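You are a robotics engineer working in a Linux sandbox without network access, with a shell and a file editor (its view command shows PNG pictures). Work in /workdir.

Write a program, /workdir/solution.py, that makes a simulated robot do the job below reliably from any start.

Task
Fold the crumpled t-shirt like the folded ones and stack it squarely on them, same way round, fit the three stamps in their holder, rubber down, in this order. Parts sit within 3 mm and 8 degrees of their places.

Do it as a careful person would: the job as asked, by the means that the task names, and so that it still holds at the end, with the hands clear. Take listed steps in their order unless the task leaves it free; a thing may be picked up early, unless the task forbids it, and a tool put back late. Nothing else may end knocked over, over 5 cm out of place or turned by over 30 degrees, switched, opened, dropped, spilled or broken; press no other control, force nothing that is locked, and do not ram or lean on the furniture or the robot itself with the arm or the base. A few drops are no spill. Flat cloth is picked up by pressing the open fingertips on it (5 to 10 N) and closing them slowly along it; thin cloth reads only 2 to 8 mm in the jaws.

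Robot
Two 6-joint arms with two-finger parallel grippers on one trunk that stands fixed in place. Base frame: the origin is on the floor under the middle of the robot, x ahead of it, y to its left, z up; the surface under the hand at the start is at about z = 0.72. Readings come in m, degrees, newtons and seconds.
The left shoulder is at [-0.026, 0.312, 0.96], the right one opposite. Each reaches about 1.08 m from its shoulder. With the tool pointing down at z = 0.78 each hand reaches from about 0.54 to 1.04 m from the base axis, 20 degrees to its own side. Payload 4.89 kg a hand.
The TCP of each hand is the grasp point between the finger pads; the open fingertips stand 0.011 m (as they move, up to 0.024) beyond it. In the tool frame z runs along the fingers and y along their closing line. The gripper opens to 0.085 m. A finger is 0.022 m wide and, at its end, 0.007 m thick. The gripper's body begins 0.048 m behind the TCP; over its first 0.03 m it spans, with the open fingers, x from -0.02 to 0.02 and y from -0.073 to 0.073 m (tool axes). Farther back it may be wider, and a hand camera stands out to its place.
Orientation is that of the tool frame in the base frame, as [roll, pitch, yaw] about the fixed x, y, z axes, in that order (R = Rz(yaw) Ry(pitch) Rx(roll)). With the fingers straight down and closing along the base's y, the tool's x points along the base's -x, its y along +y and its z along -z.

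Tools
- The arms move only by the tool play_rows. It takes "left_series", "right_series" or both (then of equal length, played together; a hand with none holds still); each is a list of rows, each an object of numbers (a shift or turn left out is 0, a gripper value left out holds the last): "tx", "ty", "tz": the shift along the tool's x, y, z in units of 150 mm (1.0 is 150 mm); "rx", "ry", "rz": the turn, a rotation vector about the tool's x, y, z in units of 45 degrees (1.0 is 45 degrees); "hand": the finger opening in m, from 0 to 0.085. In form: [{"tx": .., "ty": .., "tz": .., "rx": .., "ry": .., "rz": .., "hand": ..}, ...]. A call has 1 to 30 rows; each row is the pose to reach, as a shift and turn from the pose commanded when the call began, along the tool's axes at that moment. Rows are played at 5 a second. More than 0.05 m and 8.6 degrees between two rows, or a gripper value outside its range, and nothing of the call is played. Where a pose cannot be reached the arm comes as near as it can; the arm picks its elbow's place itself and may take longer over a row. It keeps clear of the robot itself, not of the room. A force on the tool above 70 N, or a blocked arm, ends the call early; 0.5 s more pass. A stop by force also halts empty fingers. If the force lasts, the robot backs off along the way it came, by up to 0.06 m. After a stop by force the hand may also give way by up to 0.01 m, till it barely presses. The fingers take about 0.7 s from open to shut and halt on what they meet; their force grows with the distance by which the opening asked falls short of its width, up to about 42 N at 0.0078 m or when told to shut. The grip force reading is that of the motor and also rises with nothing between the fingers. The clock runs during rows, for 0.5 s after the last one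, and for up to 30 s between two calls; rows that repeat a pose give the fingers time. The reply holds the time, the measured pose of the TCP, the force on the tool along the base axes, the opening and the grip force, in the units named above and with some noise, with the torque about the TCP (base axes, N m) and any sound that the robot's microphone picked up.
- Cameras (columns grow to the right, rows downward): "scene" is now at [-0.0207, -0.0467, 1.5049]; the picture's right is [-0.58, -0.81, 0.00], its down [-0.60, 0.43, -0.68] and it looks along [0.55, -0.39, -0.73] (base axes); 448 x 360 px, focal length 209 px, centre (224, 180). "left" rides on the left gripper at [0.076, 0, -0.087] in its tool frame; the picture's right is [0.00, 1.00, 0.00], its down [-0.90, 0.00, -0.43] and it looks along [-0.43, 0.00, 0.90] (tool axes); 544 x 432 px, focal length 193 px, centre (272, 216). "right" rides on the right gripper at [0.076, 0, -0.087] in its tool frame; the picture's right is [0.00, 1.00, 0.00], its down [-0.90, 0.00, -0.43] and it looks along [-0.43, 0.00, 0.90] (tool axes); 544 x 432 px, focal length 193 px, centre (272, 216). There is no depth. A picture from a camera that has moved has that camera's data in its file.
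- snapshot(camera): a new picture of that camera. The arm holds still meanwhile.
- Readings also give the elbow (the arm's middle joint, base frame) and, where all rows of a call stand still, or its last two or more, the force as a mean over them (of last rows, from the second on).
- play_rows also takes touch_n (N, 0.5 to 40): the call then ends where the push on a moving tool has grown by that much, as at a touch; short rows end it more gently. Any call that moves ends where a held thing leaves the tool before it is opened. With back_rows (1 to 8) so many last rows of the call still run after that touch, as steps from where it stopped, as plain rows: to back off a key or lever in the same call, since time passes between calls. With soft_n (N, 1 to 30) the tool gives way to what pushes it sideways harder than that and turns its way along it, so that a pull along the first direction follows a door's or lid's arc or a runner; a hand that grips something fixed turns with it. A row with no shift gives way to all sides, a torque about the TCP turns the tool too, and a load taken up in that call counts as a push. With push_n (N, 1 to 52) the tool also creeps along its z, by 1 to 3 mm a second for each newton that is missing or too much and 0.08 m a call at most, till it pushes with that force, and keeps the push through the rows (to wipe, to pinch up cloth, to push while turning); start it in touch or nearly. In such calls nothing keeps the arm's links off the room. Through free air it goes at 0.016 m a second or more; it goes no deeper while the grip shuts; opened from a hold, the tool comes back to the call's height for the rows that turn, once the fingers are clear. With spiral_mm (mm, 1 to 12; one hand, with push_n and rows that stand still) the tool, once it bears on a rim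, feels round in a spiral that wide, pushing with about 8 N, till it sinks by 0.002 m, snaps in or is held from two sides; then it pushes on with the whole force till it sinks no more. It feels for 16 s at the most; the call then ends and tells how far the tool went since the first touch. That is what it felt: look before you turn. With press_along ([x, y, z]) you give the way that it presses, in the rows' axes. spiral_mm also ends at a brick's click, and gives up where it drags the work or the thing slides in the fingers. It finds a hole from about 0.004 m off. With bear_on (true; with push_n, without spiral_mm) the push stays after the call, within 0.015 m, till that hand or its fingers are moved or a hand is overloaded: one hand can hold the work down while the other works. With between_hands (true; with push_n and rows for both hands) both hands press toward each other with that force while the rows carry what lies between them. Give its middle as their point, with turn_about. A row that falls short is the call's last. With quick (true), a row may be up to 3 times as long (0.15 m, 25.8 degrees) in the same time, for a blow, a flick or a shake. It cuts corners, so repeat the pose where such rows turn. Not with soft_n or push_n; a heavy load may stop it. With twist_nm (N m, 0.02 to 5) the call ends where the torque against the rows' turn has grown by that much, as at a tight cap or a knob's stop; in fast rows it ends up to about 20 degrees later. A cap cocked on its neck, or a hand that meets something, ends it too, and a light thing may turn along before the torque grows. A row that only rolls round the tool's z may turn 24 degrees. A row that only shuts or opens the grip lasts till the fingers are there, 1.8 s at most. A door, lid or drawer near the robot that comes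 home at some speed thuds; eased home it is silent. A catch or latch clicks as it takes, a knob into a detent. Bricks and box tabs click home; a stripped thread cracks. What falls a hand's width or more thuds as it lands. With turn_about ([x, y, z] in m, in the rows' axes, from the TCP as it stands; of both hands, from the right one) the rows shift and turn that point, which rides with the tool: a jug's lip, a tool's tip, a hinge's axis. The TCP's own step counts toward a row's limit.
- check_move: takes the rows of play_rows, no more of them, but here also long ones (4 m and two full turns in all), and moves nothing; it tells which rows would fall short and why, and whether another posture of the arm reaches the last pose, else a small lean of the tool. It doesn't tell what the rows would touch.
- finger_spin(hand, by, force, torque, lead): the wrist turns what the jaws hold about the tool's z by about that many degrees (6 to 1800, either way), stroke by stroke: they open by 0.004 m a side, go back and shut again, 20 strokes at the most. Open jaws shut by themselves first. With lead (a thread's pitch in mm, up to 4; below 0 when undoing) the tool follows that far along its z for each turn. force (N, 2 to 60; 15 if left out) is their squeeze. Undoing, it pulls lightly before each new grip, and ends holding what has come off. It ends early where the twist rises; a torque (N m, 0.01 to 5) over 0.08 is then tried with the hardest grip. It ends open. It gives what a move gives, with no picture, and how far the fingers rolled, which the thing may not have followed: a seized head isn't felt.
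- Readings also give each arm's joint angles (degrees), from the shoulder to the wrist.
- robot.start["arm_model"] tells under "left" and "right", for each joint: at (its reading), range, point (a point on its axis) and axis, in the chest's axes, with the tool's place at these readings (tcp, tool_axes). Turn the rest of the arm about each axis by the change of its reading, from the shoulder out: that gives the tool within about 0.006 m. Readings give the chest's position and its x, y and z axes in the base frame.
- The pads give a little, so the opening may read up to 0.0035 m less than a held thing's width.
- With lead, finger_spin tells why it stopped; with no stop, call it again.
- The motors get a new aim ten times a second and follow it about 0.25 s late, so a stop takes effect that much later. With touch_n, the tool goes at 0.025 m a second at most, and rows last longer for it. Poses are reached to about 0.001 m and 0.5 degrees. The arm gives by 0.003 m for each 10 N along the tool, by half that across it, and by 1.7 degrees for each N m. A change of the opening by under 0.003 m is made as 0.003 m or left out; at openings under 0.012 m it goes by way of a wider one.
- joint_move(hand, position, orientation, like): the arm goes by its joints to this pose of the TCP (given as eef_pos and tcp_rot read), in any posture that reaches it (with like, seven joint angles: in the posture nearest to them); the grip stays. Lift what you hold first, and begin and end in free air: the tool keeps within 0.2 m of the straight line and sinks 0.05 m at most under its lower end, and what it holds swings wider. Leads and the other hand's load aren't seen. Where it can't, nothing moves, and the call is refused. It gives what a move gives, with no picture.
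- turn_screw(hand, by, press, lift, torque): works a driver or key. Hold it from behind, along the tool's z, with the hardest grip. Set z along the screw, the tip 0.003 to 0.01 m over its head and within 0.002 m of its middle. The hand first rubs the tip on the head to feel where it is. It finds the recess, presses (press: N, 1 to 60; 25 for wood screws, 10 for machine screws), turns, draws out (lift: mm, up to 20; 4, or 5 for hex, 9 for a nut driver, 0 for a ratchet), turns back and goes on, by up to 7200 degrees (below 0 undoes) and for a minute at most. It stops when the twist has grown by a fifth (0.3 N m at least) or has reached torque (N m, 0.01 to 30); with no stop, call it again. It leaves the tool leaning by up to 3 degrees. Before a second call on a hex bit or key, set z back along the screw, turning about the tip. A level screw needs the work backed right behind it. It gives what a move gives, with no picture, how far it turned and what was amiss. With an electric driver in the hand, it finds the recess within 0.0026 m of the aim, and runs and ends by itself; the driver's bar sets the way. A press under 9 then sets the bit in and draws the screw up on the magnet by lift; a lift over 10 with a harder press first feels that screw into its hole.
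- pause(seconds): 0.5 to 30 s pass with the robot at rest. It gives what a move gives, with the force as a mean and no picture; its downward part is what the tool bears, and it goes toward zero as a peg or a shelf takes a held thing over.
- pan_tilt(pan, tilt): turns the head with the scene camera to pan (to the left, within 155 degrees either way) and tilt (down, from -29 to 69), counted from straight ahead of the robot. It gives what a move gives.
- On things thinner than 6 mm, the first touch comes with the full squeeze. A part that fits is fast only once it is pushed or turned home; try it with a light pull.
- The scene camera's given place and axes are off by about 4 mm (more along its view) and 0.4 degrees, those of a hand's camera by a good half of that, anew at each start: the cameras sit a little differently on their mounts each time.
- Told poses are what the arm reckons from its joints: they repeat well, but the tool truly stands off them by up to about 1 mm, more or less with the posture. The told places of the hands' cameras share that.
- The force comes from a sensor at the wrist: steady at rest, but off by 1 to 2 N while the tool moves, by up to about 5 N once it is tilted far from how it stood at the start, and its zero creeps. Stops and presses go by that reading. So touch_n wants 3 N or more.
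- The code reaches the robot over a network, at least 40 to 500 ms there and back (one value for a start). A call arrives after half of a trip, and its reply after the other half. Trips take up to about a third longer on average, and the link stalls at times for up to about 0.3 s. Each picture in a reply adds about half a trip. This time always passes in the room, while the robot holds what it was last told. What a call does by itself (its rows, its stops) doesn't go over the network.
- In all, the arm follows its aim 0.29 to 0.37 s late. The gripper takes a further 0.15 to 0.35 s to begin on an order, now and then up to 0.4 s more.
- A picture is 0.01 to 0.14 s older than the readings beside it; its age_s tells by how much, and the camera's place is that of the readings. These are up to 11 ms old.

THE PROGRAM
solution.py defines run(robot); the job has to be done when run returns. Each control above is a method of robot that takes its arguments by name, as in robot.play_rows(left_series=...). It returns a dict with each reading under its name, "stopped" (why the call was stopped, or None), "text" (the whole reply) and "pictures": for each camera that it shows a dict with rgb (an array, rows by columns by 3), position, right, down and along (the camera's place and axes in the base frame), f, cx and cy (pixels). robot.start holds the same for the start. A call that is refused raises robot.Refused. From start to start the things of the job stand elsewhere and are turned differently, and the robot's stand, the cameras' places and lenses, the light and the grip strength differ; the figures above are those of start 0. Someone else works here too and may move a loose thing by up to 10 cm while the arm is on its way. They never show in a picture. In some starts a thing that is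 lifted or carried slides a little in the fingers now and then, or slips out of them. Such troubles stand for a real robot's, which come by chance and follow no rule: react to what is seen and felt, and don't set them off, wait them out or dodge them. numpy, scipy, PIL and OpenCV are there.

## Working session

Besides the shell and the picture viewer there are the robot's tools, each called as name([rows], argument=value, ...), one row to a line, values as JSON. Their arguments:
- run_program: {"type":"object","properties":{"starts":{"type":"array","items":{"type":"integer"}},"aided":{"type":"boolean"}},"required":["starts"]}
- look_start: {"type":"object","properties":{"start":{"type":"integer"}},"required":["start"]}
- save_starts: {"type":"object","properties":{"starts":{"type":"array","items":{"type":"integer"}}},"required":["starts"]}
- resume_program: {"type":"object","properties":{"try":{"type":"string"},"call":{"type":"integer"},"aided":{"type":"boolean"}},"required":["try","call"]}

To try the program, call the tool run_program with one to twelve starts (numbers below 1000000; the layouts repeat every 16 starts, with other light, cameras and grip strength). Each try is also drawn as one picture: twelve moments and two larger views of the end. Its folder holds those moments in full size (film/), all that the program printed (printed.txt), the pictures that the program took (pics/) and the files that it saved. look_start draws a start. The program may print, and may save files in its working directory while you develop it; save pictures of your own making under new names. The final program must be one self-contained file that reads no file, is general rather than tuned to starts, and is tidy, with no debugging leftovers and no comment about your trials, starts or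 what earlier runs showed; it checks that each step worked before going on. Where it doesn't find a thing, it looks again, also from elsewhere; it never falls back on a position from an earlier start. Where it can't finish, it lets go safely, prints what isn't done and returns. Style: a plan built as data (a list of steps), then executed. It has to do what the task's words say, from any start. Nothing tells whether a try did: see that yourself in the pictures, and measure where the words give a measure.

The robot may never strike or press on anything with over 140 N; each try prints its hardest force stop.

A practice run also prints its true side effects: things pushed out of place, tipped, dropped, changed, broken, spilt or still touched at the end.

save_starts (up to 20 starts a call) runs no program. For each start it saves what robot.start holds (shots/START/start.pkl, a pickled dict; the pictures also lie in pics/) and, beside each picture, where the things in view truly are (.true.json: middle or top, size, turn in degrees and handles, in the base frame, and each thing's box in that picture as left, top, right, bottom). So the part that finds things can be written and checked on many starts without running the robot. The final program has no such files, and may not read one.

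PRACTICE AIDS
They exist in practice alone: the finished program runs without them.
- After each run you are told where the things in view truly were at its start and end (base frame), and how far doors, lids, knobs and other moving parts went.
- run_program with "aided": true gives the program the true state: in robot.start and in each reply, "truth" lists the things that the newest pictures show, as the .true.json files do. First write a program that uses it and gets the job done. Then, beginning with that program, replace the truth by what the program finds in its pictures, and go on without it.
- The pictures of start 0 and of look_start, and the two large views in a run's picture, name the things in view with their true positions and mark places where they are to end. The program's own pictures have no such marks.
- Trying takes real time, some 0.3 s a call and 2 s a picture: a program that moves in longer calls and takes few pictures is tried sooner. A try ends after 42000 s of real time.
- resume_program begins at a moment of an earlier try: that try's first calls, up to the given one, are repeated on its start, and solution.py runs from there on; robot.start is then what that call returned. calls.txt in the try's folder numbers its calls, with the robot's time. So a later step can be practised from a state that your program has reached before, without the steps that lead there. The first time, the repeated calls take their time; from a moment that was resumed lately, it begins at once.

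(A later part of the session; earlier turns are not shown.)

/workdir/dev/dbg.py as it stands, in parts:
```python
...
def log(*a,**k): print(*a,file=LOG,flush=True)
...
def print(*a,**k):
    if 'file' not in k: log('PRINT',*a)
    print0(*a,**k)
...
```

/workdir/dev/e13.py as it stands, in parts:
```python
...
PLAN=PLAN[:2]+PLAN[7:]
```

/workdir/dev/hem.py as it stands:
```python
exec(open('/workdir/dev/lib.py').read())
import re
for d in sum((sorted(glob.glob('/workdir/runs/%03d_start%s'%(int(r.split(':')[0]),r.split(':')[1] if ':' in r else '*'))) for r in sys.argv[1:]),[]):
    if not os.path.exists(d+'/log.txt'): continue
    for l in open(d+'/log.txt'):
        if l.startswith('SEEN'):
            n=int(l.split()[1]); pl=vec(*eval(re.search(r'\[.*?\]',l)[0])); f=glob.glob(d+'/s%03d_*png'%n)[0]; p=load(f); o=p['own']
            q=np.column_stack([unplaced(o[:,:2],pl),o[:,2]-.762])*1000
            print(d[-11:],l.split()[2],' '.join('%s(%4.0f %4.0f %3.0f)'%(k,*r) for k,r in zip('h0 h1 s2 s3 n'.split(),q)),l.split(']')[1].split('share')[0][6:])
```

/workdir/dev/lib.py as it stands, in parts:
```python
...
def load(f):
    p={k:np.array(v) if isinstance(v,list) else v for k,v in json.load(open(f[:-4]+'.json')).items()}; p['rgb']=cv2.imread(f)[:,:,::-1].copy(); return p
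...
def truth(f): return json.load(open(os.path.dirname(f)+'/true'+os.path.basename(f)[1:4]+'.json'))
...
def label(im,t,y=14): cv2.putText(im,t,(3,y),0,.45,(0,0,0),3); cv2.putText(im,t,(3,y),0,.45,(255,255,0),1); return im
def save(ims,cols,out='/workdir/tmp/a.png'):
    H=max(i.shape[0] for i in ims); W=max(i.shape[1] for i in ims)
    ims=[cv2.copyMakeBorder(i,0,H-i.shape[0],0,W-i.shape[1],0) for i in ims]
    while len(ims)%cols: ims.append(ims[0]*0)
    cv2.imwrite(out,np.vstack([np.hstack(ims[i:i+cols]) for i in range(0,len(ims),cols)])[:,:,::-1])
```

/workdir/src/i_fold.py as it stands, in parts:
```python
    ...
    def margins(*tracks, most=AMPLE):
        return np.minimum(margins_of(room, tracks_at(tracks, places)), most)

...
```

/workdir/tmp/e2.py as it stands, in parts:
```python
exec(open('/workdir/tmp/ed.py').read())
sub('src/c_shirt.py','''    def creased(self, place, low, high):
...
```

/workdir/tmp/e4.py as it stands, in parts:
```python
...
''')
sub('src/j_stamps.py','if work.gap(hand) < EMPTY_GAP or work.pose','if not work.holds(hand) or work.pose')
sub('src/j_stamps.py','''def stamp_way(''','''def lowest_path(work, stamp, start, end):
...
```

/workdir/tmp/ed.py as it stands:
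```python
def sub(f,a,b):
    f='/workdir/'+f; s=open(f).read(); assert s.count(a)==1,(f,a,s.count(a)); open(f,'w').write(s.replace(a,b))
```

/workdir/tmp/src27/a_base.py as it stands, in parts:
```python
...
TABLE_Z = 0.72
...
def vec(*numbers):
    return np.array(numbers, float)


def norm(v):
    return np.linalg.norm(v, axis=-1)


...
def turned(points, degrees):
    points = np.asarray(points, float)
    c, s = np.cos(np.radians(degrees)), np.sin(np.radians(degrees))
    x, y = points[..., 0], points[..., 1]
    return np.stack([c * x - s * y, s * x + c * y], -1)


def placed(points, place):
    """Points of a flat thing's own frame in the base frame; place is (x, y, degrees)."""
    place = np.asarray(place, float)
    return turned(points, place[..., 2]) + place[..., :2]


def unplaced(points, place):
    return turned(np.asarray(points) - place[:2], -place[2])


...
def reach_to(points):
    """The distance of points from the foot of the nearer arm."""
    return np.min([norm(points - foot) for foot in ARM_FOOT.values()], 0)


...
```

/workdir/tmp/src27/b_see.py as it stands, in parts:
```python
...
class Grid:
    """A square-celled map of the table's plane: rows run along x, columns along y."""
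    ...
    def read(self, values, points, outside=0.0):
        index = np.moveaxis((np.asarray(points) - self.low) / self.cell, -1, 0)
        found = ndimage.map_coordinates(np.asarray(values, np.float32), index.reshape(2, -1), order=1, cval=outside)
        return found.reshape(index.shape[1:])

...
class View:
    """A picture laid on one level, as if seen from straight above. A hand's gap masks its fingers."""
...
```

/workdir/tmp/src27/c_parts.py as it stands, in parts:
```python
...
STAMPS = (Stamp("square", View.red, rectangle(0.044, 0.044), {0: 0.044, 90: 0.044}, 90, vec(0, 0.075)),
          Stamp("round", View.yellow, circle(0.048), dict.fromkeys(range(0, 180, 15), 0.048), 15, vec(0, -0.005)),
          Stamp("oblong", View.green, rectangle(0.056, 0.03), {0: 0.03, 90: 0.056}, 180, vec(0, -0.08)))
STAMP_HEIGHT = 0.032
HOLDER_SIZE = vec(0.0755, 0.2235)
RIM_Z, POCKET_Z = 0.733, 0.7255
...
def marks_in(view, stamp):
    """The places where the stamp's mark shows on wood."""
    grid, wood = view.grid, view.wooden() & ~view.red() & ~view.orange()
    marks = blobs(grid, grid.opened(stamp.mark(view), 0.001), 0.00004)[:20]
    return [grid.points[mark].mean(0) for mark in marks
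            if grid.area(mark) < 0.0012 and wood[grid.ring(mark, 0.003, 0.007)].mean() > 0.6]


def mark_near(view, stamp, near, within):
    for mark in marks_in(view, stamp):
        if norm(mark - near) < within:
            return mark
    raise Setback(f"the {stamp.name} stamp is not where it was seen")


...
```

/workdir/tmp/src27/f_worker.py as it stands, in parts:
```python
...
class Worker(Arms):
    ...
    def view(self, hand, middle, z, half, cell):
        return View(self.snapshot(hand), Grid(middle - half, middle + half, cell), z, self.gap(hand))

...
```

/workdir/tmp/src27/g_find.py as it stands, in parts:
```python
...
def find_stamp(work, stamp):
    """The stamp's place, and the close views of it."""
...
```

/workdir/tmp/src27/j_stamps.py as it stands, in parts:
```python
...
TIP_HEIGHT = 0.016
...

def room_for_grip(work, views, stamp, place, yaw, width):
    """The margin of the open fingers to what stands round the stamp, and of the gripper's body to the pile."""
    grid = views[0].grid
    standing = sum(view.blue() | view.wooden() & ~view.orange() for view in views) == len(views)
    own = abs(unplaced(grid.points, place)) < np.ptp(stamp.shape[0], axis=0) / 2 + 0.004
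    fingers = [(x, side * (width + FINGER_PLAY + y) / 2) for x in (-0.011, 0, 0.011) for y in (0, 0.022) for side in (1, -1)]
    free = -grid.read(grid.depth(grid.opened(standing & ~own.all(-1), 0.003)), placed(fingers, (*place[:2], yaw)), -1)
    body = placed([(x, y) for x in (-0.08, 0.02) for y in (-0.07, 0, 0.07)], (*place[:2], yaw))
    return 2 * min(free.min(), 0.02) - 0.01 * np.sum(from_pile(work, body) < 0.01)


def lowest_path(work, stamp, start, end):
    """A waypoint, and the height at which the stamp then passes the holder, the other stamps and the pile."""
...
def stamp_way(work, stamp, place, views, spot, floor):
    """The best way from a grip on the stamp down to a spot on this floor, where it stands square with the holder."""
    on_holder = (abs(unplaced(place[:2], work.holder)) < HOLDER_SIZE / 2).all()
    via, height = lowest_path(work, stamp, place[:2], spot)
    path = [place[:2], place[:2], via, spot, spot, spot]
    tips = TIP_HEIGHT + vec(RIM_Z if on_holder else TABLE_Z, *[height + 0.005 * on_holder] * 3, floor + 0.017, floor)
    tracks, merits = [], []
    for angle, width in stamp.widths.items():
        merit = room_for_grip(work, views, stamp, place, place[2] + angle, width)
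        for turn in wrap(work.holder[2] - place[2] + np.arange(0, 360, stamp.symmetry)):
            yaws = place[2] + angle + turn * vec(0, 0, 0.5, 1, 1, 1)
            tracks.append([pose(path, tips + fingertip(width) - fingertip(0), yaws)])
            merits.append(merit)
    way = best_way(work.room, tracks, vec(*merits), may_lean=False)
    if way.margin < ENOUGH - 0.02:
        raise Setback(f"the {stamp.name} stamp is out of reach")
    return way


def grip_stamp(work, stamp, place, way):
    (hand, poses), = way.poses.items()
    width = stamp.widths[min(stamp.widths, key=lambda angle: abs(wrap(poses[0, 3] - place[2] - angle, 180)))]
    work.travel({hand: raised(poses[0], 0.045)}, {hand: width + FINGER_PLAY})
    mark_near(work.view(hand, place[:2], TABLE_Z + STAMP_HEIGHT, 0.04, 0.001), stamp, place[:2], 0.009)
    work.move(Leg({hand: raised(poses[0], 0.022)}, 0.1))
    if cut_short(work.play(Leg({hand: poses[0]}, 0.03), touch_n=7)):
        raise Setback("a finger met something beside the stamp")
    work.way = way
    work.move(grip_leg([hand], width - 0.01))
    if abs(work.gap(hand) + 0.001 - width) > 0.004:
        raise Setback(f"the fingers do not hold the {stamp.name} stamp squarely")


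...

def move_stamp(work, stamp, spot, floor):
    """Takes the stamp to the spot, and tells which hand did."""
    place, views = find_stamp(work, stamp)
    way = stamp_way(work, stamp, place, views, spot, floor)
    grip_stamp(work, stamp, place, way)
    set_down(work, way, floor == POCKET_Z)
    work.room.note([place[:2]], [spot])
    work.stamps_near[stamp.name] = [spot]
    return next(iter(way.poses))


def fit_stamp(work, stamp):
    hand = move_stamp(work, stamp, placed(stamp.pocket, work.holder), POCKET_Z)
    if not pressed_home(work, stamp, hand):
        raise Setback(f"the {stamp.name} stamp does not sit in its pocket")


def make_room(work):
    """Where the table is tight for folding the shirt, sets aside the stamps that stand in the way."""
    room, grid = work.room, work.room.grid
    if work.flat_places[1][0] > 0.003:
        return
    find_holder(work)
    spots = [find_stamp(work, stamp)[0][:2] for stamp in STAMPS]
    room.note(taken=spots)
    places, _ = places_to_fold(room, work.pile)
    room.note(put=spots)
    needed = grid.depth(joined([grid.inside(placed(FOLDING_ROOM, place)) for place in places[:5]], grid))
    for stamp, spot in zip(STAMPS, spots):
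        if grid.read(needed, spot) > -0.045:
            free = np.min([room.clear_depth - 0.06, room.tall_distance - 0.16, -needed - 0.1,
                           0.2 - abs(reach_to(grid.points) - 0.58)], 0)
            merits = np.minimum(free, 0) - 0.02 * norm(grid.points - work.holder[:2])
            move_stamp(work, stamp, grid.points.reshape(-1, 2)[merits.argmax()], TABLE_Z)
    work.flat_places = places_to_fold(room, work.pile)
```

View /workdir/tmp/a.png

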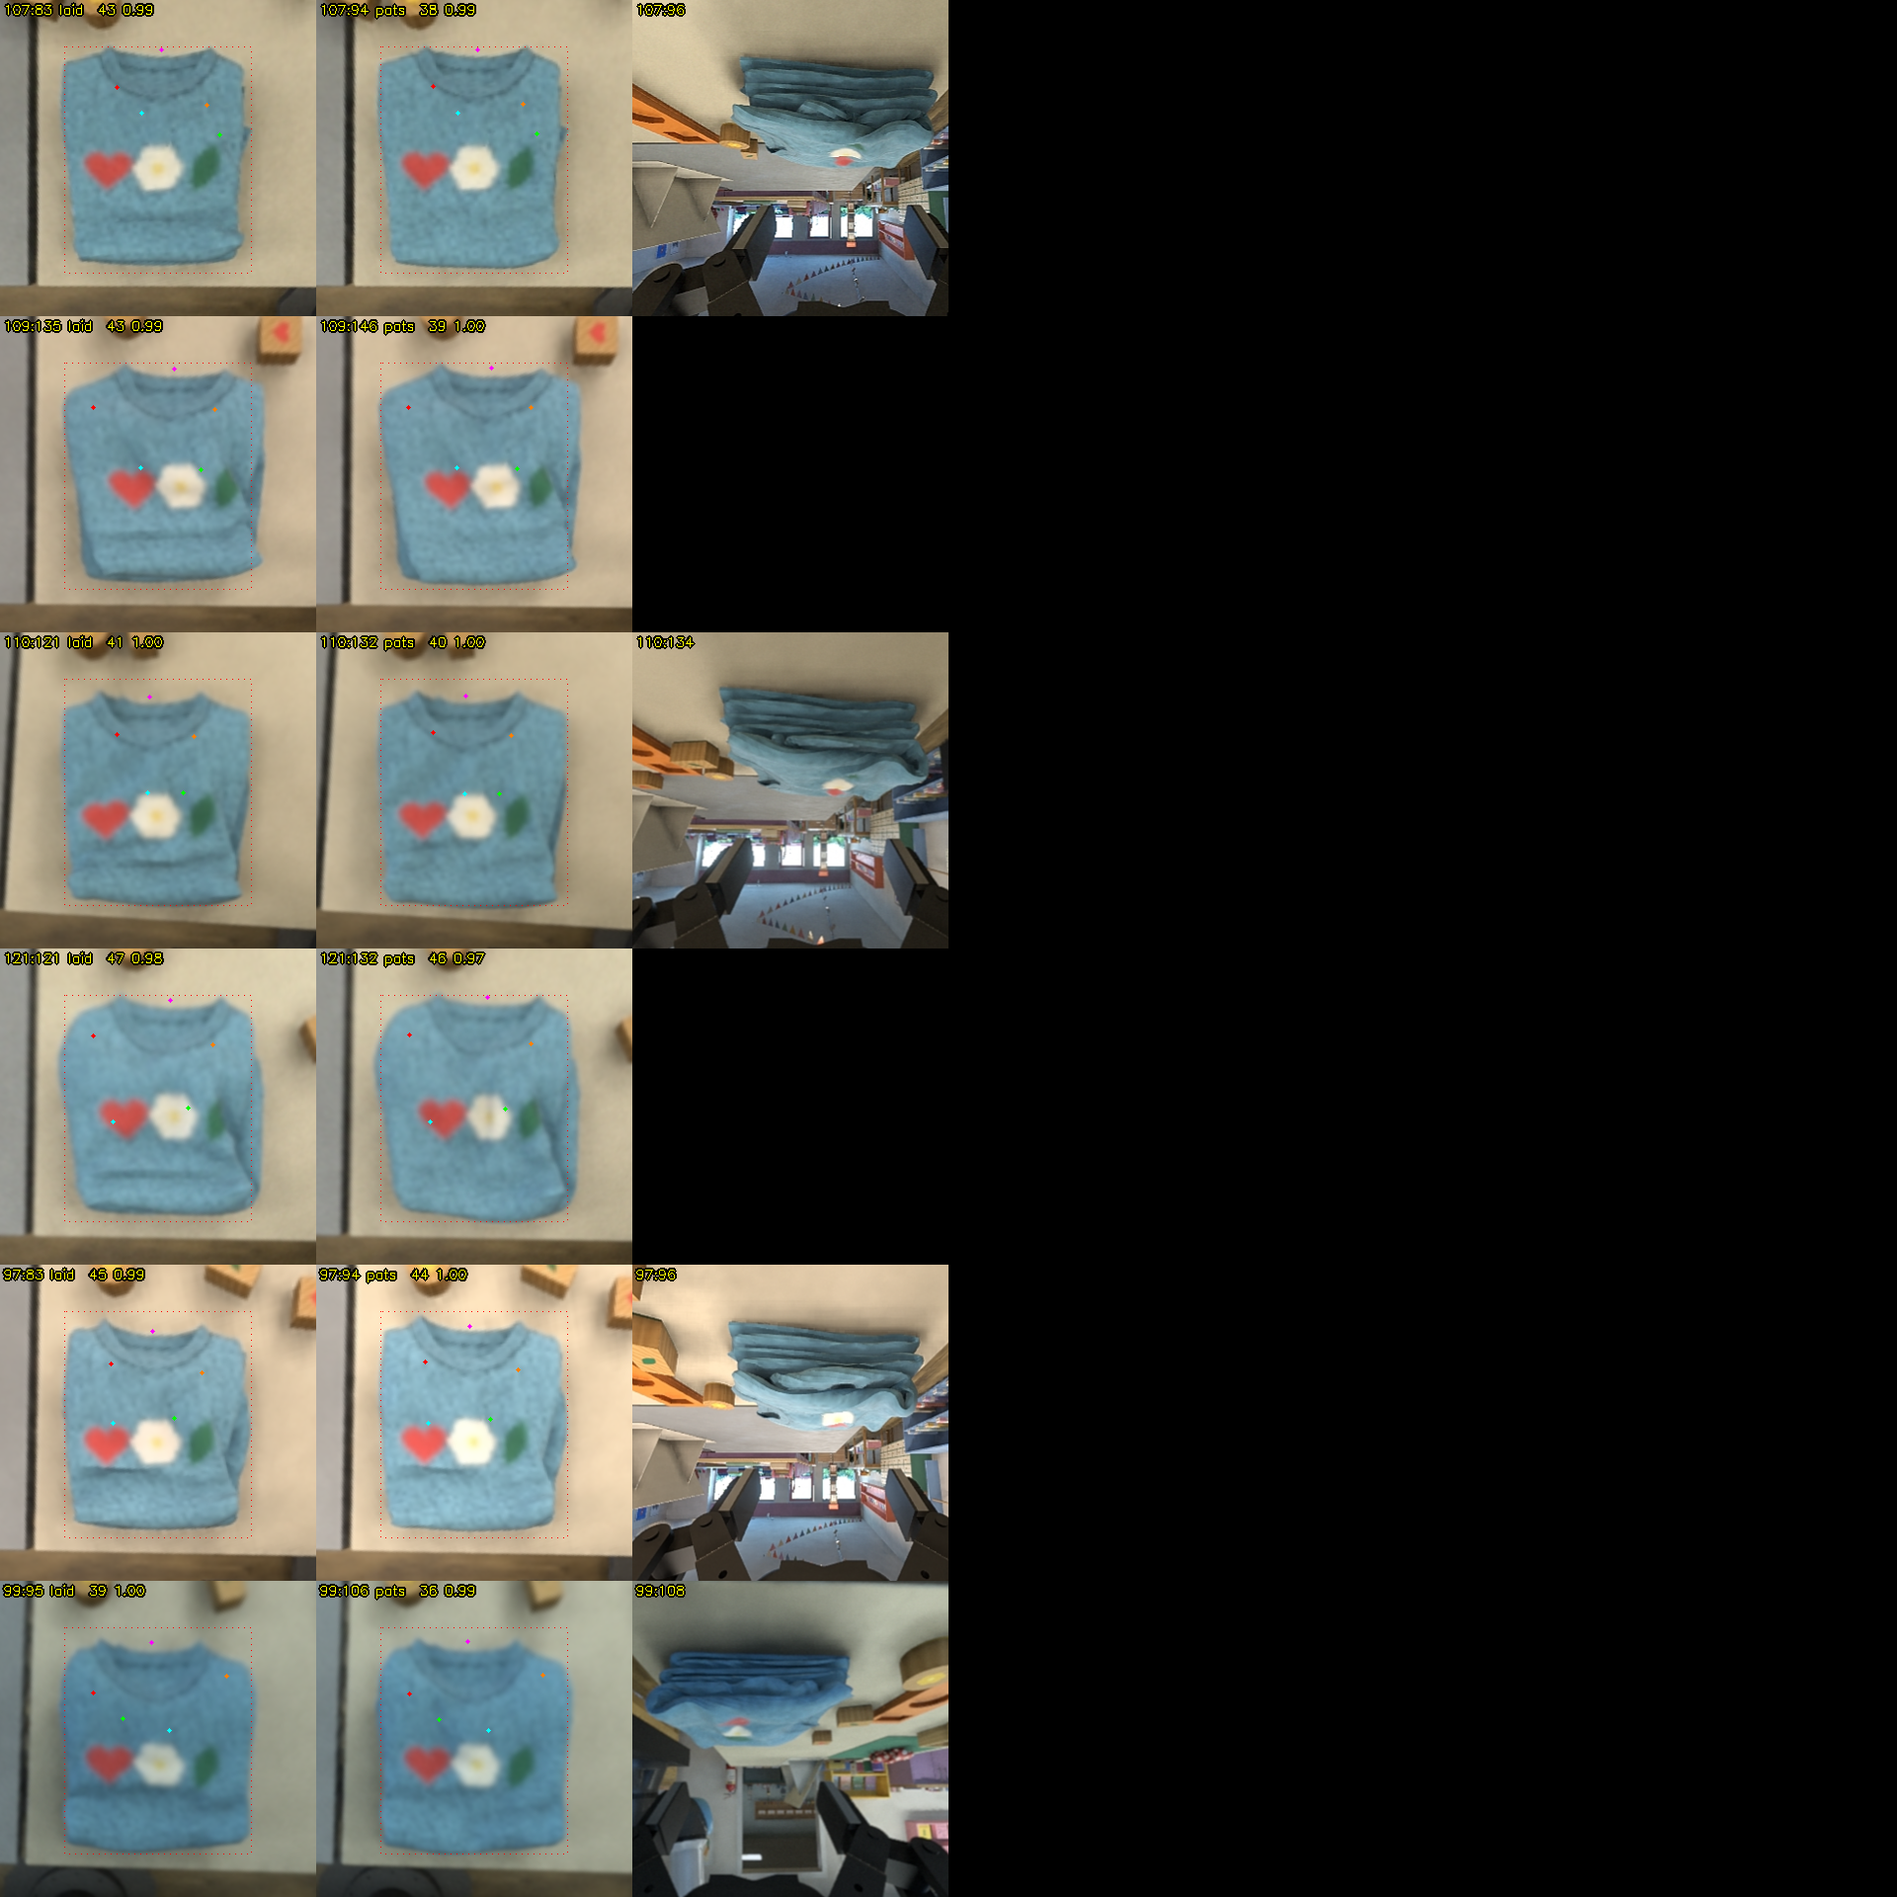

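```bash
cd /workdir; sed -n 218,226p runs/028_start97/log.txt | cut -c1-400; ls runs/028_start97/ | grep png | tail -28 | head -14; cat > tmp/v1.py <<'EOF'
exec(open('/workdir/dev/lib.py').read())
ims=[]
for n in (154,166,168,170,172):
    f=glob.glob('/workdir/runs/028_start97/s%03d_*png'%n)[0]; p=load(f); ims.append(label(p['rgb'].copy(),str(n)))
    t=truth(f)['oblong stamp']; print(n,t)
    v=View(p,Grid(vec(*t['centre'][:2])-.04,vec(*t['centre'][:2])+.04,.001),.752,p['gap']); print(marks_in(v,STAMPS[2]))
save(ims,3)
EOF
python tmp/v1.py
```

```text
157 grip_stamp left=1 real 4 t 392.9  l [0.5147, 0.5234, 0.7596] F[-0.9, -0.3, 0.9] g0.0299/33.4
158 carry left=6 real 6 t 395.0  l [0.6052, 0.5191, 0.7848] F[-3.7, -0.2, 6.1] g0.0299/32.8
159 set_down left=10 touch=5 real 5 t 396.5 STOP 3 (left hand): touch l [0.6063, 0.5194, 0.7843] F[-0.2, 0.3, -0.2] g0.0299/32.8
160 set_down left=2 push_=12 spira=7 real 53 t 413.9  l [0.6042, 0.5216, 0.7784] F[-0.1, -1.2, 6.2] g0.0299/32.5
      ['the left tool went since the first touch: [-0.001, 0.002, -0.005]']
161 release left=5 real 8 t 417.2  l [0.605, 0.5222, 0.8656] F[-0.3, 0.4, 0.4] g0.0439/0.0
162 pressed_home left=7 real 8 t 420.5  l [0.6044, 0.5195, 0.7939] F[-0.9, -0.6, 0.6] g0.0/28.8
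163 pressed_home left=8 touch=8 real 5 t 422.4 STOP 5 (left hand): touch l [0.6049, 0.5194, 0.7887] F[-0.4, -0.6, 0.9] g0.0/28.5
164 pressed_home left=3 real 4 t 423.9  l [0.6037, 0.5193, 0.8312] F[-0.6, 0.0, -0.1] g0.0/28.2
s131_left_find_stamp-look.png
s133_left_find_stamp-look_closely.png
s135_left_find_stamp-look_closely.png
s137_left_move_stamp-grip_stamp.png
s148_left_find_stamp-look.png
s150_left_find_stamp-look_closely.png
s152_left_find_stamp-look_closely.png
s154_left_move_stamp-grip_stamp.png
s166_left_find_stamp-look.png
s168_left_find_stamp-look_closely.png
s170_left_find_stamp-look_closely.png
s172_left_move_stamp-grip_stamp.png
s174_left_find_stamp-look.png
s176_left_find_stamp-look_closely.png
154 {'name': 'oblong stamp', 'centre': [0.515, 0.524, 0.736], 'size': [0.03, 0.056, 0.032], 'yaw': 156.0, 'tilt': 0, 'foot_top_z': [0.72, 0.752]}
[array([0.5153, 0.5258])]
166 {'name': 'oblong stamp', 'centre': [0.599, 0.521, 0.747], 'size': [0.03, 0.056, 0.032], 'yaw': 90.0, 'tilt': 12, 'foot_top_z': [0.726, 0.769]}
[array([0.6075, 0.5217])]
168 {'name': 'oblong stamp', 'centre': [0.599, 0.521, 0.747], 'size': [0.03, 0.056, 0.032], 'yaw': 90.0, 'tilt': 12, 'foot_top_z': [0.726, 0.769]}
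[array([0.6003, 0.5242])]
170 {'name': 'oblong stamp', 'centre': [0.599, 0.521, 0.747], 'size': [0.03, 0.056, 0.032], 'yaw': 90.0, 'tilt': 12, 'foot_top_z': [0.726, 0.769]}
[array([0.6012, 0.5164])]
172 {'name': 'oblong stamp', 'centre': [0.599, 0.521, 0.747], 'size': [0.03, 0.056, 0.032], 'yaw': 90.0, 'tilt': 12, 'foot_top_z': [0.726, 0.769]}
[array([0.6101, 0.5213])]
```

```bash
cd /workdir; N=9 python dev/strip.py 28 | tail -3; cat dev/strip.py | head -30; for s in 121 109 97 107 110 99; do echo == $s; grep -E 'first_with_room|stacking_way' runs/028_start$s/log.txt | cut -c1-75 | awk '{printf "%s:%s(%s) ", substr($2,1,5),$4,$5} END{print ""}'; done
```

```text
028_start97 71 packet  -87/ 85  -88/ 86  -88/ 86  -86/ 87  -85/ 88 len 212 hem [[2, -25], [9, 19]] top 0.037
028_start99 75 strip  -102/ 96  -91/ 98  -95/100  -97/ 98  -99/ 89 -100/ 85 len 445 hem [[-403, -51], [-417, 14]] top 0.046
028_start99 83 packet -100/ 96 -102/ 99 -101/100  -97/102 -100/103 len 226 hem [[-20, -41], [2, 35]] top 0.045
# strip.py run[:start]...: the strip before the cross fold, the packet, and the stack
exec(open('/workdir/dev/lib.py').read())
import re
class G2:
    def __init__(s,pl,lo,hi,c): g=Grid(lo,hi,c); s.own=g; s.points=placed(g.points,pl); s.cell=c
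ims=[]; K=float(os.environ.get('K',.0012))
for d in sum((sorted(glob.glob('/workdir/runs/%03d_start%s'%(int(r.split(':')[0]),r.split(':')[1] if ':' in r else '*'))) for r in sys.argv[1:]),[]):
    if not os.path.exists(d+'/log.txt'): continue
    lg=open(d+'/log.txt').read().split('\n')
    for f in sorted(glob.glob(d+'/s*find_shirt*png')):
        n=int(os.path.basename(f)[1:4]); i=next(k for k,l in enumerate(lg) if l.startswith('%d snap'%n)); blk=[]
        for l in lg[i+1:]:
            if l[:1].isdigit(): break
            blk.append(l)
        m=[l for l in blk if 'packet_on_table find' in l]
        if not m: continue
        st=[l for l in blk if "['STRIP']" in l]; shape=STRIP if st else DOUBLED; m=st[-1] if st else m[0]
        pl=vec(*map(float,re.search(r'\] \S+ \[([^\]]*)\]',m)[1].split())); p=load(f); c0=placed(vec(-.2 if st else -.1,0),pl)
        h=.27 if st else .17; v=View(p,Grid(c0-h,c0+h,.002),.728,.085); c=Cloth(v); fit=Fit(c,shape,pl); o=unplaced(c.outline,fit.place); own=unplaced(p['own'][:,:2],fit.place)
        xs=(-.06,-.14,-.22,-.3,-.38,-.41) if st else (-.02,-.05,-.1,-.15,-.19)
        W=[(o[abs(o[:,0]-x)<.015,1].min(initial=0),o[abs(o[:,0]-x)<.015,1].max(initial=0)) for x in xs]
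        print(d[-11:],n,'strip ' if st else 'packet',' '.join('%4.0f/%3.0f'%(a*1000,b*1000) for a,b in W),'len %.0f'%(1000*np.ptp(o[:,0])),'hem',(own[:2]*1000).round().astype(int).tolist(),'top',round(truth(f)['blue t-shirt']['top_z']-.72,3))
        g=G2(fit.place,(-.45,-.125),(.03,.125),K); im=up(View(p,g,.728).rgb); dots(im,g.own,shape[0][::2],(255,255,0),1,0); dots(im,g.own,own,(255,0,0),1,2)
        ims.append(label(im,d[-10:]+':%d'%n))
save(ims,int(os.environ.get('N',10)))
== 121
first:0.043(rself@4.0:43,rtall@0.0:55) first:-0.015(rself@0.0:-7,apart@0.0:-4) first:-0.001(rself@0.0:7,rtall@4.0:10) first:0.002(rtall@0.0:3,lself@4.0:21) stack:0.001(rfar@2.0:1,apart@2.8:6) 
== 109
first:0.037(rself@4.0:37,rtall@0.0:73) first:-0.027(rself@1.0:-22,apart@0.0:-21) first:-0.003(rself@0.0:4,apart@0.0:11) first:-0.005(rself@0.0:3,apart@0.0:12) first:-0.026(rself@0.0:-19,apart@0.0:-5) first:-0.003(rtall@4.0:3,rself@0.0:4) first:-0.008(rself@0.0:0,rtall@4.0:30) first:0.004(rtall@0.2:4,lself@4.0:13) stack:0.003(rfar@2.0:3,apart@2.5:7) 
== 97
first:0.036(rself@4.0:36,rtall@0.0:44) first:0.019(rself@0.0:26,rtall@4.0:49) first:0.014(lnear@4.0:17,rtall@0.0:29) stack:0.012(apart@4.2:12,lroll@5.0:12) 
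== 107
first:0.053(rself@4.0:54,rtall@0.0:72) first:0.011(rself@0.0:19,apart@0.0:69) first:0.033(apart@0.0:33,lself@4.0:52) stack:0.012(apart@0.0:12,rfar@3.8:13) 
== 110
first:0.025(rself@4.0:25,apart@4.0:41) first:0.010(rself@0.0:13,apart@0.2:33) first:0.017(lnear@3.0:17,apart@4.0:32) stack:0.012(apart@0.0:12,rfar@5.0:12) 
== 99
first:0.030(rfar@3.0:30,lnear@3.8:46) first:-0.111(rfar@0.0:-35,rself@0.5:18) first:-0.100(rfar@0.0:-30,apart@0.0:2) first:-0.029(rself@1.0:-7,rfar@0.0:6) first:0.005(lnear@0.0:5,lself@0.0:86) first:0.015(rself@1.0:27,rfar@0.0:35) first:0.022(rfar@1.0:22,apart@0.0:32) stack:0.013(rnear@6.0:13,lself@1.0:19) 
```

View /workdir/tmp/a.png

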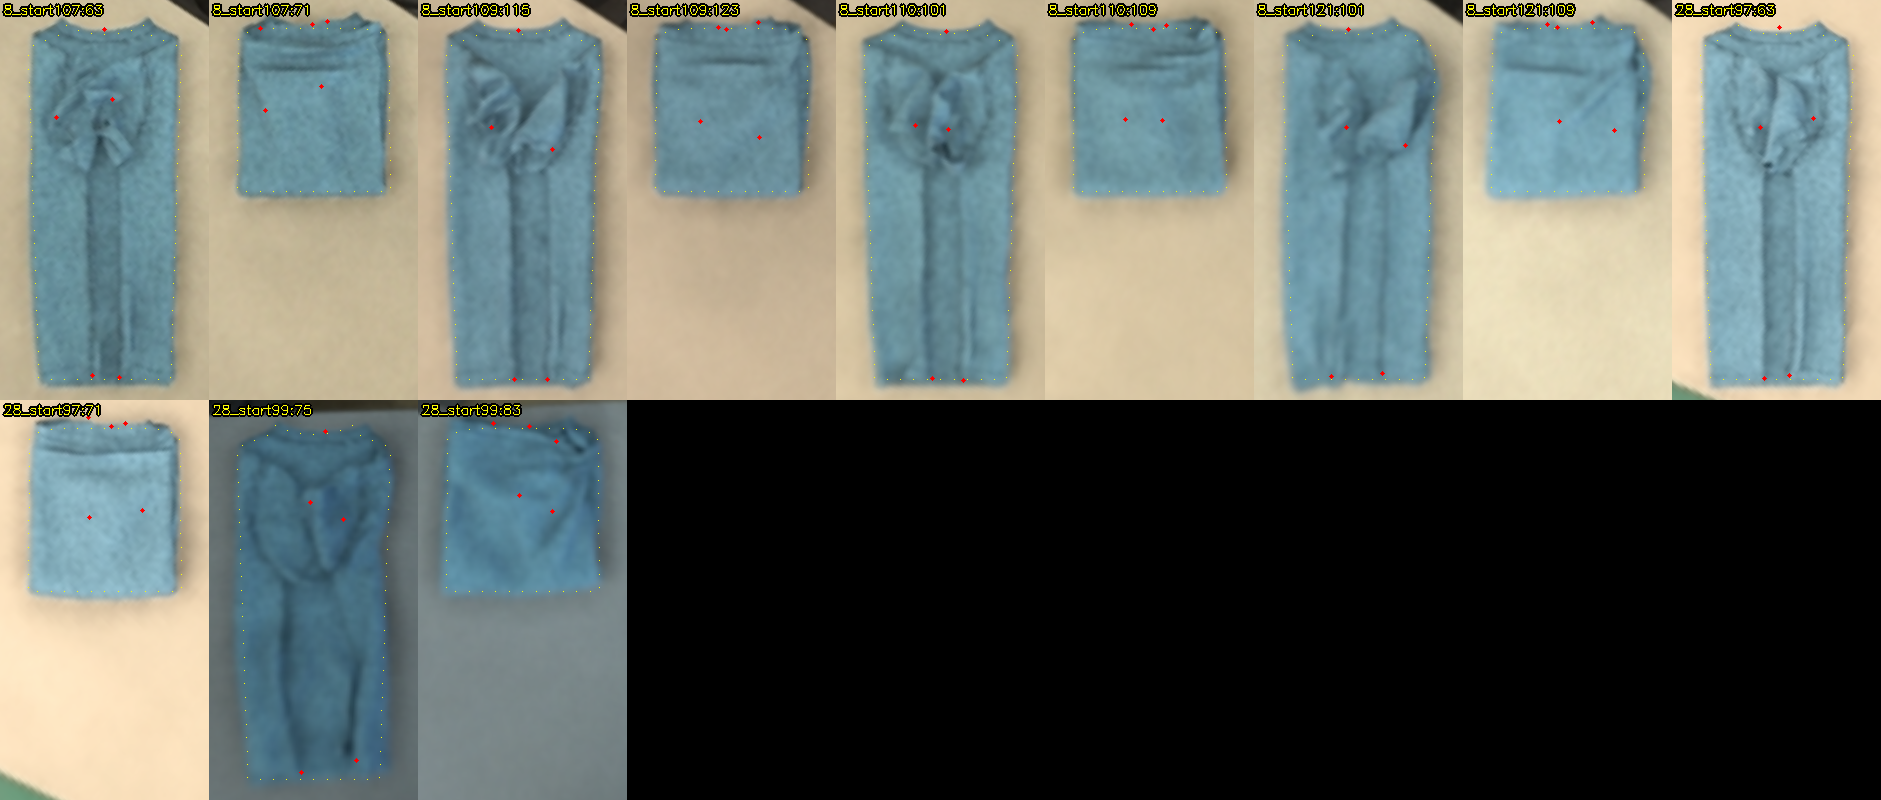

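```bash
cd /workdir; N=9 python dev/strip.py 26 27 28 | awk '{print $1,$2,$3,$NF}' | paste - - | head -30; python dev/hem.py 26 27 | awk '{print $1,$2,$NF}' | paste - - - -
```

```text
026_start82 101 strip 0.039	026_start82 109 packet 0.039
026_start84 75 strip 0.039	026_start84 83 packet 0.039
026_start86 119 strip 0.031	026_start86 127 packet 0.037
026_start88 63 strip 0.035	026_start88 71 packet 0.044
026_start90 101 strip 0.039	026_start90 109 packet 0.04
27_start102 182 strip 0.041	27_start102 190 packet 0.037
27_start105 150 strip 0.047	27_start105 158 packet 0.038
027_start87 63 strip 0.032	027_start87 71 packet 0.042
027_start92 71 strip 0.032	027_start92 75 strip 0.032
027_start92 83 packet 0.041	027_start93 123 strip 0.045
027_start93 131 packet 0.043	027_start95 101 strip 0.034
027_start95 109 packet 0.042	28_start107 63 strip 0.037
28_start107 71 packet 0.04	28_start109 115 strip 0.037
28_start109 123 packet 0.039	28_start110 101 strip 0.051
28_start110 109 packet 0.038	28_start121 101 strip 0.048
28_start121 109 packet 0.038	028_start97 63 strip 0.04
028_start97 71 packet 0.037	028_start99 75 strip 0.046
028_start99 83 packet 0.045	
026_start82 laid 38	026_start82 pinch 39	026_start82 slide 39	026_start82 pats 37
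026_start84 laid 37	026_start84 pinch 41	026_start84 slide 40	026_start84 pats 40
026_start86 laid 34	026_start86 pinch 42	026_start86 slide 42	026_start86 pats 42
026_start88 laid 40	026_start88 pinch 40	026_start88 slide 40	026_start88 pats 38
026_start90 laid 48	026_start90 pinch 46	026_start90 slide 45	026_start90 pats 43
27_start102 laid 39	27_start102 pats 38	27_start105 laid 62	27_start105 pats 52
027_start87 laid 36	027_start87 pats 36	027_start92 laid 39	027_start92 pats 38
027_start93 laid 49	027_start93 pats 45	027_start95 laid 40	027_start95 pats 40
```

```bash
cd /workdir; cat > tmp/e3.py <<'EOF'
exec(open('/workdir/tmp/ed.py').read())
F='src/j_stamps.py'
sub(F,'''def room_for_grip(''','''def from_holder(work, place):
    return np.max(abs(unplaced(place[:2], work.holder)) - HOLDER_SIZE / 2)


def floor_at(work, place):
    return RIM_Z if from_holder(work, place) < 0 else TABLE_Z


def free_spot(work, *margins):
    """The spot nearest to the holder at which a stamp stands clear of everything, and within these margins."""
    room, points = work.room, work.room.grid.points
    stamps = [norm(points - spot) - 0.085 for spots in work.stamps_near.values() for spot in spots]
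    reach = 0.2 - abs(reach_to(points) - 0.58)
    free = np.min([room.clear_depth - 0.06, room.tall_distance - 0.16, reach, *stamps, *margins], 0)
    return points.reshape(-1, 2)[np.argmax(np.minimum(free, 0) - 0.02 * norm(points - work.holder[:2]))]


def room_for_grip(''')
sub(F,'''    on_holder = (abs(unplaced(place[:2], work.holder)) < HOLDER_SIZE / 2).all()
    via, height = lowest_path(work, stamp, place[:2], spot)
    path = [place[:2], place[:2], via, spot, spot, spot]
    tips = TIP_HEIGHT + vec(RIM_Z if on_holder else TABLE_Z, *[height + 0.005 * on_holder] * 3, floor + 0.017, floor)
''','''    via, height = lowest_path(work, stamp, place[:2], spot)
    path, first = [place[:2], place[:2], via, spot, spot, spot], floor_at(work, place)
    tips = TIP_HEIGHT + vec(first, *[height + 0.005 * (first > TABLE_Z)] * 3, floor + 0.017, floor)
''')
sub(F,'''    mark_near(work.view(hand, place[:2], TABLE_Z + STAMP_HEIGHT, 0.04, 0.001), stamp, place[:2], 0.009)
''','''    view = work.view(hand, place[:2], floor_at(work, place) + STAMP_HEIGHT, 0.04, 0.001)
    mark_near(view, stamp, place[:2], 0.012)
''')
sub(F,'''def move_stamp(work, stamp, spot, floor):
    """Takes the stamp to the spot, and tells which hand did."""
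    place, views = find_stamp(work, stamp)
''','''def move_stamp(work, stamp, place, views, spot, floor):
    """Takes the stamp from its place to the spot, and tells which hand did."""
''')
sub(F,'''    hand = move_stamp(work, stamp, placed(stamp.pocket, work.holder), POCKET_Z)
''','''    """Fits a stamp in its pocket; one that may be leaning on the holder is first stood on the table."""
    place, views = find_stamp(work, stamp)
    if from_holder(work, place) < 0.025:
        move_stamp(work, stamp, place, views, free_spot(work), TABLE_Z)
        place, views = find_stamp(work, stamp)
    hand = move_stamp(work, stamp, place, views, placed(stamp.pocket, work.holder), POCKET_Z)
''')
sub(F,'''            free = np.min([room.clear_depth - 0.06, room.tall_distance - 0.16, -needed - 0.1,
                           0.2 - abs(reach_to(grid.points) - 0.58)], 0)
            merits = np.minimum(free, 0) - 0.02 * norm(grid.points - work.holder[:2])
            move_stamp(work, stamp, grid.points.reshape(-1, 2)[merits.argmax()], TABLE_Z)
''','''            move_stamp(work, stamp, *find_stamp(work, stamp), free_spot(work, -needed - 0.1), TABLE_Z)
''')
EOF
python tmp/e3.py; cat dev/e13.py; cat > dev/e22.py <<'EOF'

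# stamps only; the first go at each stamp is aimed beside its pocket
CAP=60
PLAN[:]=[s for s in PLAN if 'stamp' in s.name or s.name in ('survey the tables','measure the holder','take the hands clear')]
move0=move_stamp; MISSED=set(); RNG=np.random.default_rng()
def move_stamp(work,stamp,place,views,spot,floor):
    if floor==POCKET_Z and stamp.name not in MISSED:
        MISSED.add(stamp.name); off=turned(vec(RNG.choice([-1,1])*RNG.uniform(.011,.03),RNG.uniform(-.006,.006)),work.holder[2]); spot=spot+off; log('MISS',stamp.name,off)
    log('TRUE',SPY.true.get(stamp.name+' stamp'),'to',spot,floor)
    return move0(work,stamp,place,views,spot,floor)
EOF
sh dev/build.sh dev/dbg.py dev/see.py dev/e22.py
```

```text
sd0=set_down
def set_down(work,way):
    (hand,poses),=way.poses.items()
    if LAYOUT==12:
        p=pose((0.45,0.2),1.05,90,(0,-75)); work.move(Leg({hand:raised(poses[0],.15)},GENTLE))
        q=pose((0.45,-0.02),1.05,-90,(0,75))
        work.move(Leg({hand:pose((0.45,0.2),1.05,poses[0,3])},BRISK)); work.move(Leg({hand:pose((0.45,0.2),1.05,poses[0,3],(-60,-80))},BRISK))
        work.call('pan_tilt',pan=20,tilt=40); work.snapshot('scene')
        work.move(Leg({hand:pose((0.45,0.2),1.05,poses[0,3])},BRISK)); work.move(Leg({hand:raised(poses[0],.15)},BRISK))
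    sd0(work,way)
def setup(spy):
    global LAYOUT; LAYOUT=spy.layout()
PLAN=PLAN[:2]+PLAN[7:]
2180 solution.py
```

run_program(starts=[97,99,102,15,92,121], aided=true)

```text
start 97: the program ran to its end; ended at 391 s after 171 calls; force stops 0; side effects: none; picture: runs/029_start97/film.png
truly, at the start (base frame, m): blue t-shirt middle [0.362, -0.058, 0.755], its own corners (two of the hem, then the upper outer ends) [[0.321, -0.079, 0.723], [0.362, -0.072, 0.721], [0.43, -0.11, 0.721], [0.308, 0.031, 0.721]], the middle of its top edge [0.407, -0.027, 0.727], 21% lying open; square stamp middle [0.479, 0.431, 0.736], turned 176.0 degrees; round stamp middle [0.515, 0.659, 0.736], turned -97.0 degrees; oblong stamp middle [0.515, 0.524, 0.736], turned 156.0 degrees; folded blue t-shirt middle [0.333, 0.603, 0.751], turned -89.0 degrees; folded blue t-shirt middle [0.344, 0.596, 0.73], turned -91.0 degrees; gift crate leaflet middle [0.641, -0.33, 0.853], turned 90.0 degrees; short divider middle [0.83, -0.175, 0.751], turned 180.0 degrees
truly, at the end (base frame, m): blue t-shirt middle [0.362, -0.058, 0.755], its own corners (two of the hem, then the upper outer ends) [[0.321, -0.079, 0.723], [0.362, -0.072, 0.721], [0.43, -0.11, 0.721], [0.308, 0.031, 0.721]], the middle of its top edge [0.407, -0.027, 0.727], 21% lying open; square stamp middle [0.605, 0.674, 0.742], turned -180.0 degrees; round stamp middle [0.605, 0.595, 0.742], turned -96.0 degrees; oblong stamp middle [0.605, 0.52, 0.742], turned 90.0 degrees
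fit the square stamp: the square stamp does not sit in its pocket
fit the round stamp: the round stamp does not sit in its pocket
fit the oblong stamp: the oblong stamp does not sit in its pocket
All steps are done.

start 99: the program ran to its end; ended at 451 s after 180 calls; force stops 0; side effects: none; picture: runs/029_start99/film.png
truly, at the start (base frame, m): blue t-shirt middle [0.429, -0.774, 0.755], its own corners (two of the hem, then the upper outer ends) [[0.385, -0.789, 0.723], [0.427, -0.787, 0.721], [0.488, -0.835, 0.721], [0.388, -0.678, 0.721]], the middle of its top edge [0.478, -0.749, 0.727], 21% lying open; square stamp middle [0.573, -0.381, 0.736], turned 99.0 degrees; round stamp middle [0.568, -0.068, 0.736], turned -85.0 degrees; oblong stamp middle [0.571, -0.22, 0.736], turned 106.0 degrees; folded blue t-shirt middle [0.383, -0.147, 0.751], turned -89.0 degrees; folded blue t-shirt middle [0.394, -0.154, 0.73], turned -91.0 degrees
truly, at the end (base frame, m): blue t-shirt middle [0.429, -0.774, 0.755], its own corners (two of the hem, then the upper outer ends) [[0.385, -0.789, 0.723], [0.427, -0.787, 0.721], [0.488, -0.835, 0.721], [0.388, -0.678, 0.721]], the middle of its top edge [0.478, -0.749, 0.727], 21% lying open; square stamp middle [0.655, -0.075, 0.742], turned 90.0 degrees; round stamp middle [0.655, -0.155, 0.742], turned -85.0 degrees; oblong stamp middle [0.654, -0.23, 0.742], turned 90.0 degrees
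fit the square stamp: the square stamp does not sit in its pocket
fit the square stamp: the square stamp is not where it was seen
fit the round stamp: the round stamp does not sit in its pocket
fit the oblong stamp: the oblong stamp does not sit in its pocket
All steps are done.

start 102: the program ran to its end; ended at 686 s after 401 calls; force stops 0; side effects: none; picture: runs/029_start102/film.png
truly, at the start (base frame, m): blue t-shirt middle [0.852, -0.318, 0.755], its own corners (two of the hem, then the upper outer ends) [[0.816, -0.346, 0.723], [0.854, -0.331, 0.721], [0.928, -0.357, 0.721], [0.783, -0.24, 0.721]], the middle of its top edge [0.891, -0.279, 0.726], 21% lying open; square stamp middle [0.684, 0.273, 0.736], turned -48.0 degrees; round stamp middle [0.445, 0.363, 0.736], turned -51.0 degrees; oblong stamp middle [0.535, 0.168, 0.736], turned -61.0 degrees; gift crate middle [0.845, 0.548, 0.741], turned 135.0 degrees
truly, at the end (base frame, m): blue t-shirt middle [0.852, -0.318, 0.755], its own corners (two of the hem, then the upper outer ends) [[0.816, -0.346, 0.723], [0.854, -0.331, 0.721], [0.928, -0.357, 0.721], [0.783, -0.24, 0.721]], the middle of its top edge [0.891, -0.279, 0.726], 21% lying open; square stamp middle [0.482, 0.445, 0.742], turned -45.0 degrees; round stamp middle [0.537, 0.389, 0.742], turned -29.0 degrees; oblong stamp middle [0.59, 0.336, 0.742], turned -45.0 degrees
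fit the square stamp: the square stamp does not sit in its pocket
fit the square stamp: the square stamp is not in view
fit the square stamp: the square stamp is not in view
fit the square stamp: the square stamp is not in view
fit the square stamp: the square stamp is not in view
fit the round stamp: a move ended early (stopped in row 6 (left hand): the held thing left the tool; the commanded pose is now the measured one)
fit the oblong stamp: the oblong stamp does not sit in its pocket
All steps are done.

start 15: the program ran to its end; ended at 239 s after 115 calls; force stops 0; side effects: none; picture: runs/029_start15/film.png
truly, at the start (base frame, m): blue t-shirt middle [0.326, -0.047, 0.755], its own corners (two of the hem, then the upper outer ends) [[0.28, -0.042, 0.723], [0.319, -0.057, 0.721], [0.355, -0.127, 0.721], [0.329, 0.058, 0.721]], the middle of its top edge [0.381, -0.044, 0.726], 21% lying open; square stamp middle [0.588, 0.328, 0.736], turned 171.0 degrees; round stamp middle [0.523, 0.706, 0.736], turned -83.0 degrees; oblong stamp middle [0.523, 0.525, 0.736], turned 13.0 degrees; folded blue t-shirt middle [0.333, 0.603, 0.751], turned -89.0 degrees; folded blue t-shirt middle [0.344, 0.596, 0.73], turned -91.0 degrees; gift crate leaflet middle [0.641, -0.33, 0.853], turned 90.0 degrees; short divider middle [0.83, -0.175, 0.751], turned 180.0 degrees
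truly, at the end (base frame, m): blue t-shirt middle [0.326, -0.047, 0.755], its own corners (two of the hem, then the upper outer ends) [[0.28, -0.042, 0.723], [0.319, -0.057, 0.721], [0.355, -0.127, 0.721], [0.329, 0.058, 0.721]], the middle of its top edge [0.381, -0.044, 0.726], 21% lying open; square stamp middle [0.606, 0.674, 0.742], turned 180.0 degrees; round stamp middle [0.605, 0.595, 0.742], turned -70.0 degrees; oblong stamp middle [0.605, 0.52, 0.742], turned 90.0 degrees
fit the square stamp: the square stamp is not where it was seen
fit the oblong stamp: the oblong stamp does not sit in its pocket
All steps are done.

start 92: the program ran to its end; ended at 364 s after 179 calls; force stops 0; side effects: none; picture: runs/029_start92/film.png
truly, at the start (base frame, m): blue t-shirt middle [0.462, -0.009, 0.755], its own corners (two of the hem, then the upper outer ends) [[0.416, -0.017, 0.723], [0.458, -0.021, 0.721], [0.512, -0.078, 0.721], [0.436, 0.092, 0.721]], the middle of its top edge [0.514, 0.009, 0.727], 20% lying open; square stamp middle [0.504, 0.436, 0.736], turned 160.0 degrees; round stamp middle [0.575, 0.737, 0.736], turned -90.0 degrees; oblong stamp middle [0.585, 0.549, 0.736], turned 137.0 degrees; folded blue t-shirt middle [0.383, 0.653, 0.751], turned -89.0 degrees; folded blue t-shirt middle [0.394, 0.646, 0.73], turned -91.0 degrees; gift crate leaflet middle [0.691, -0.28, 0.853], turned 90.0 degrees
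truly, at the end (base frame, m): blue t-shirt middle [0.462, -0.009, 0.755], its own corners (two of the hem, then the upper outer ends) [[0.416, -0.017, 0.723], [0.458, -0.021, 0.721], [0.512, -0.078, 0.721], [0.436, 0.092, 0.721]], the middle of its top edge [0.514, 0.009, 0.727], 20% lying open; square stamp middle [0.655, 0.725, 0.742], turned 180.0 degrees; round stamp middle [0.654, 0.645, 0.742], turned -93.0 degrees; oblong stamp middle [0.655, 0.57, 0.742], turned 90.0 degrees
fit the square stamp: the square stamp is not where it was seen
fit the round stamp: the round stamp does not sit in its pocket
fit the oblong stamp: the oblong stamp does not sit in its pocket
fit the oblong stamp: the fingers do not hold the oblong stamp squarely
All steps are done.

start 121: the program ran to its end; ended at 928 s after 544 calls; force stops 0; side effects: none; picture: runs/029_start121/film.png
truly, at the start (base frame, m): blue t-shirt middle [0.364, -0.062, 0.755], its own corners (two of the hem, then the upper outer ends) [[0.318, -0.063, 0.723], [0.358, -0.074, 0.721], [0.402, -0.139, 0.721], [0.355, 0.042, 0.721]], the middle of its top edge [0.418, -0.053, 0.726], 21% lying open; square stamp middle [0.424, 0.517, 0.736], turned -64.0 degrees; round stamp middle [0.523, 0.738, 0.736], turned -113.0 degrees; oblong stamp middle [0.55, 0.418, 0.736], turned 35.0 degrees; folded blue t-shirt middle [0.333, 0.703, 0.751], turned -89.0 degrees; gift crate leaflet middle [0.641, -0.23, 0.853], turned 90.0 degrees
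truly, at the end (base frame, m): blue t-shirt middle [0.364, -0.062, 0.755], its own corners (two of the hem, then the upper outer ends) [[0.318, -0.063, 0.723], [0.358, -0.074, 0.721], [0.402, -0.139, 0.721], [0.355, 0.042, 0.721]], the middle of its top edge [0.418, -0.053, 0.726], 21% lying open; square stamp middle [0.591, 0.779, 0.752], turned -90.0 degrees; round stamp middle [0.605, 0.695, 0.742], turned -113.0 degrees; oblong stamp middle [0.605, 0.623, 0.746], turned 90.0 degrees
fit the square stamp: the square stamp does not sit in its pocket
fit the square stamp: the square stamp is not in view
fit the square stamp: the square stamp is not in view
fit the square stamp: the square stamp is not in view
fit the square stamp: the square stamp is not in view
fit the square stamp: the square stamp is not in view
fit the round stamp: the round stamp is not where it was seen
fit the oblong stamp: the oblong stamp does not sit in its pocket
fit the oblong stamp: a move ended early (stopped in row 5 (left hand): the held thing left the tool; the commanded pose is now the measured one)
fit the oblong stamp: the oblong stamp does not sit in its pocket
fit the oblong stamp: the oblong stamp is not in view
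fit the oblong stamp: the oblong stamp is not in view
fit the oblong stamp: the oblong stamp is not in view
Not done: fit the square stamp; fit the oblong stamp
```

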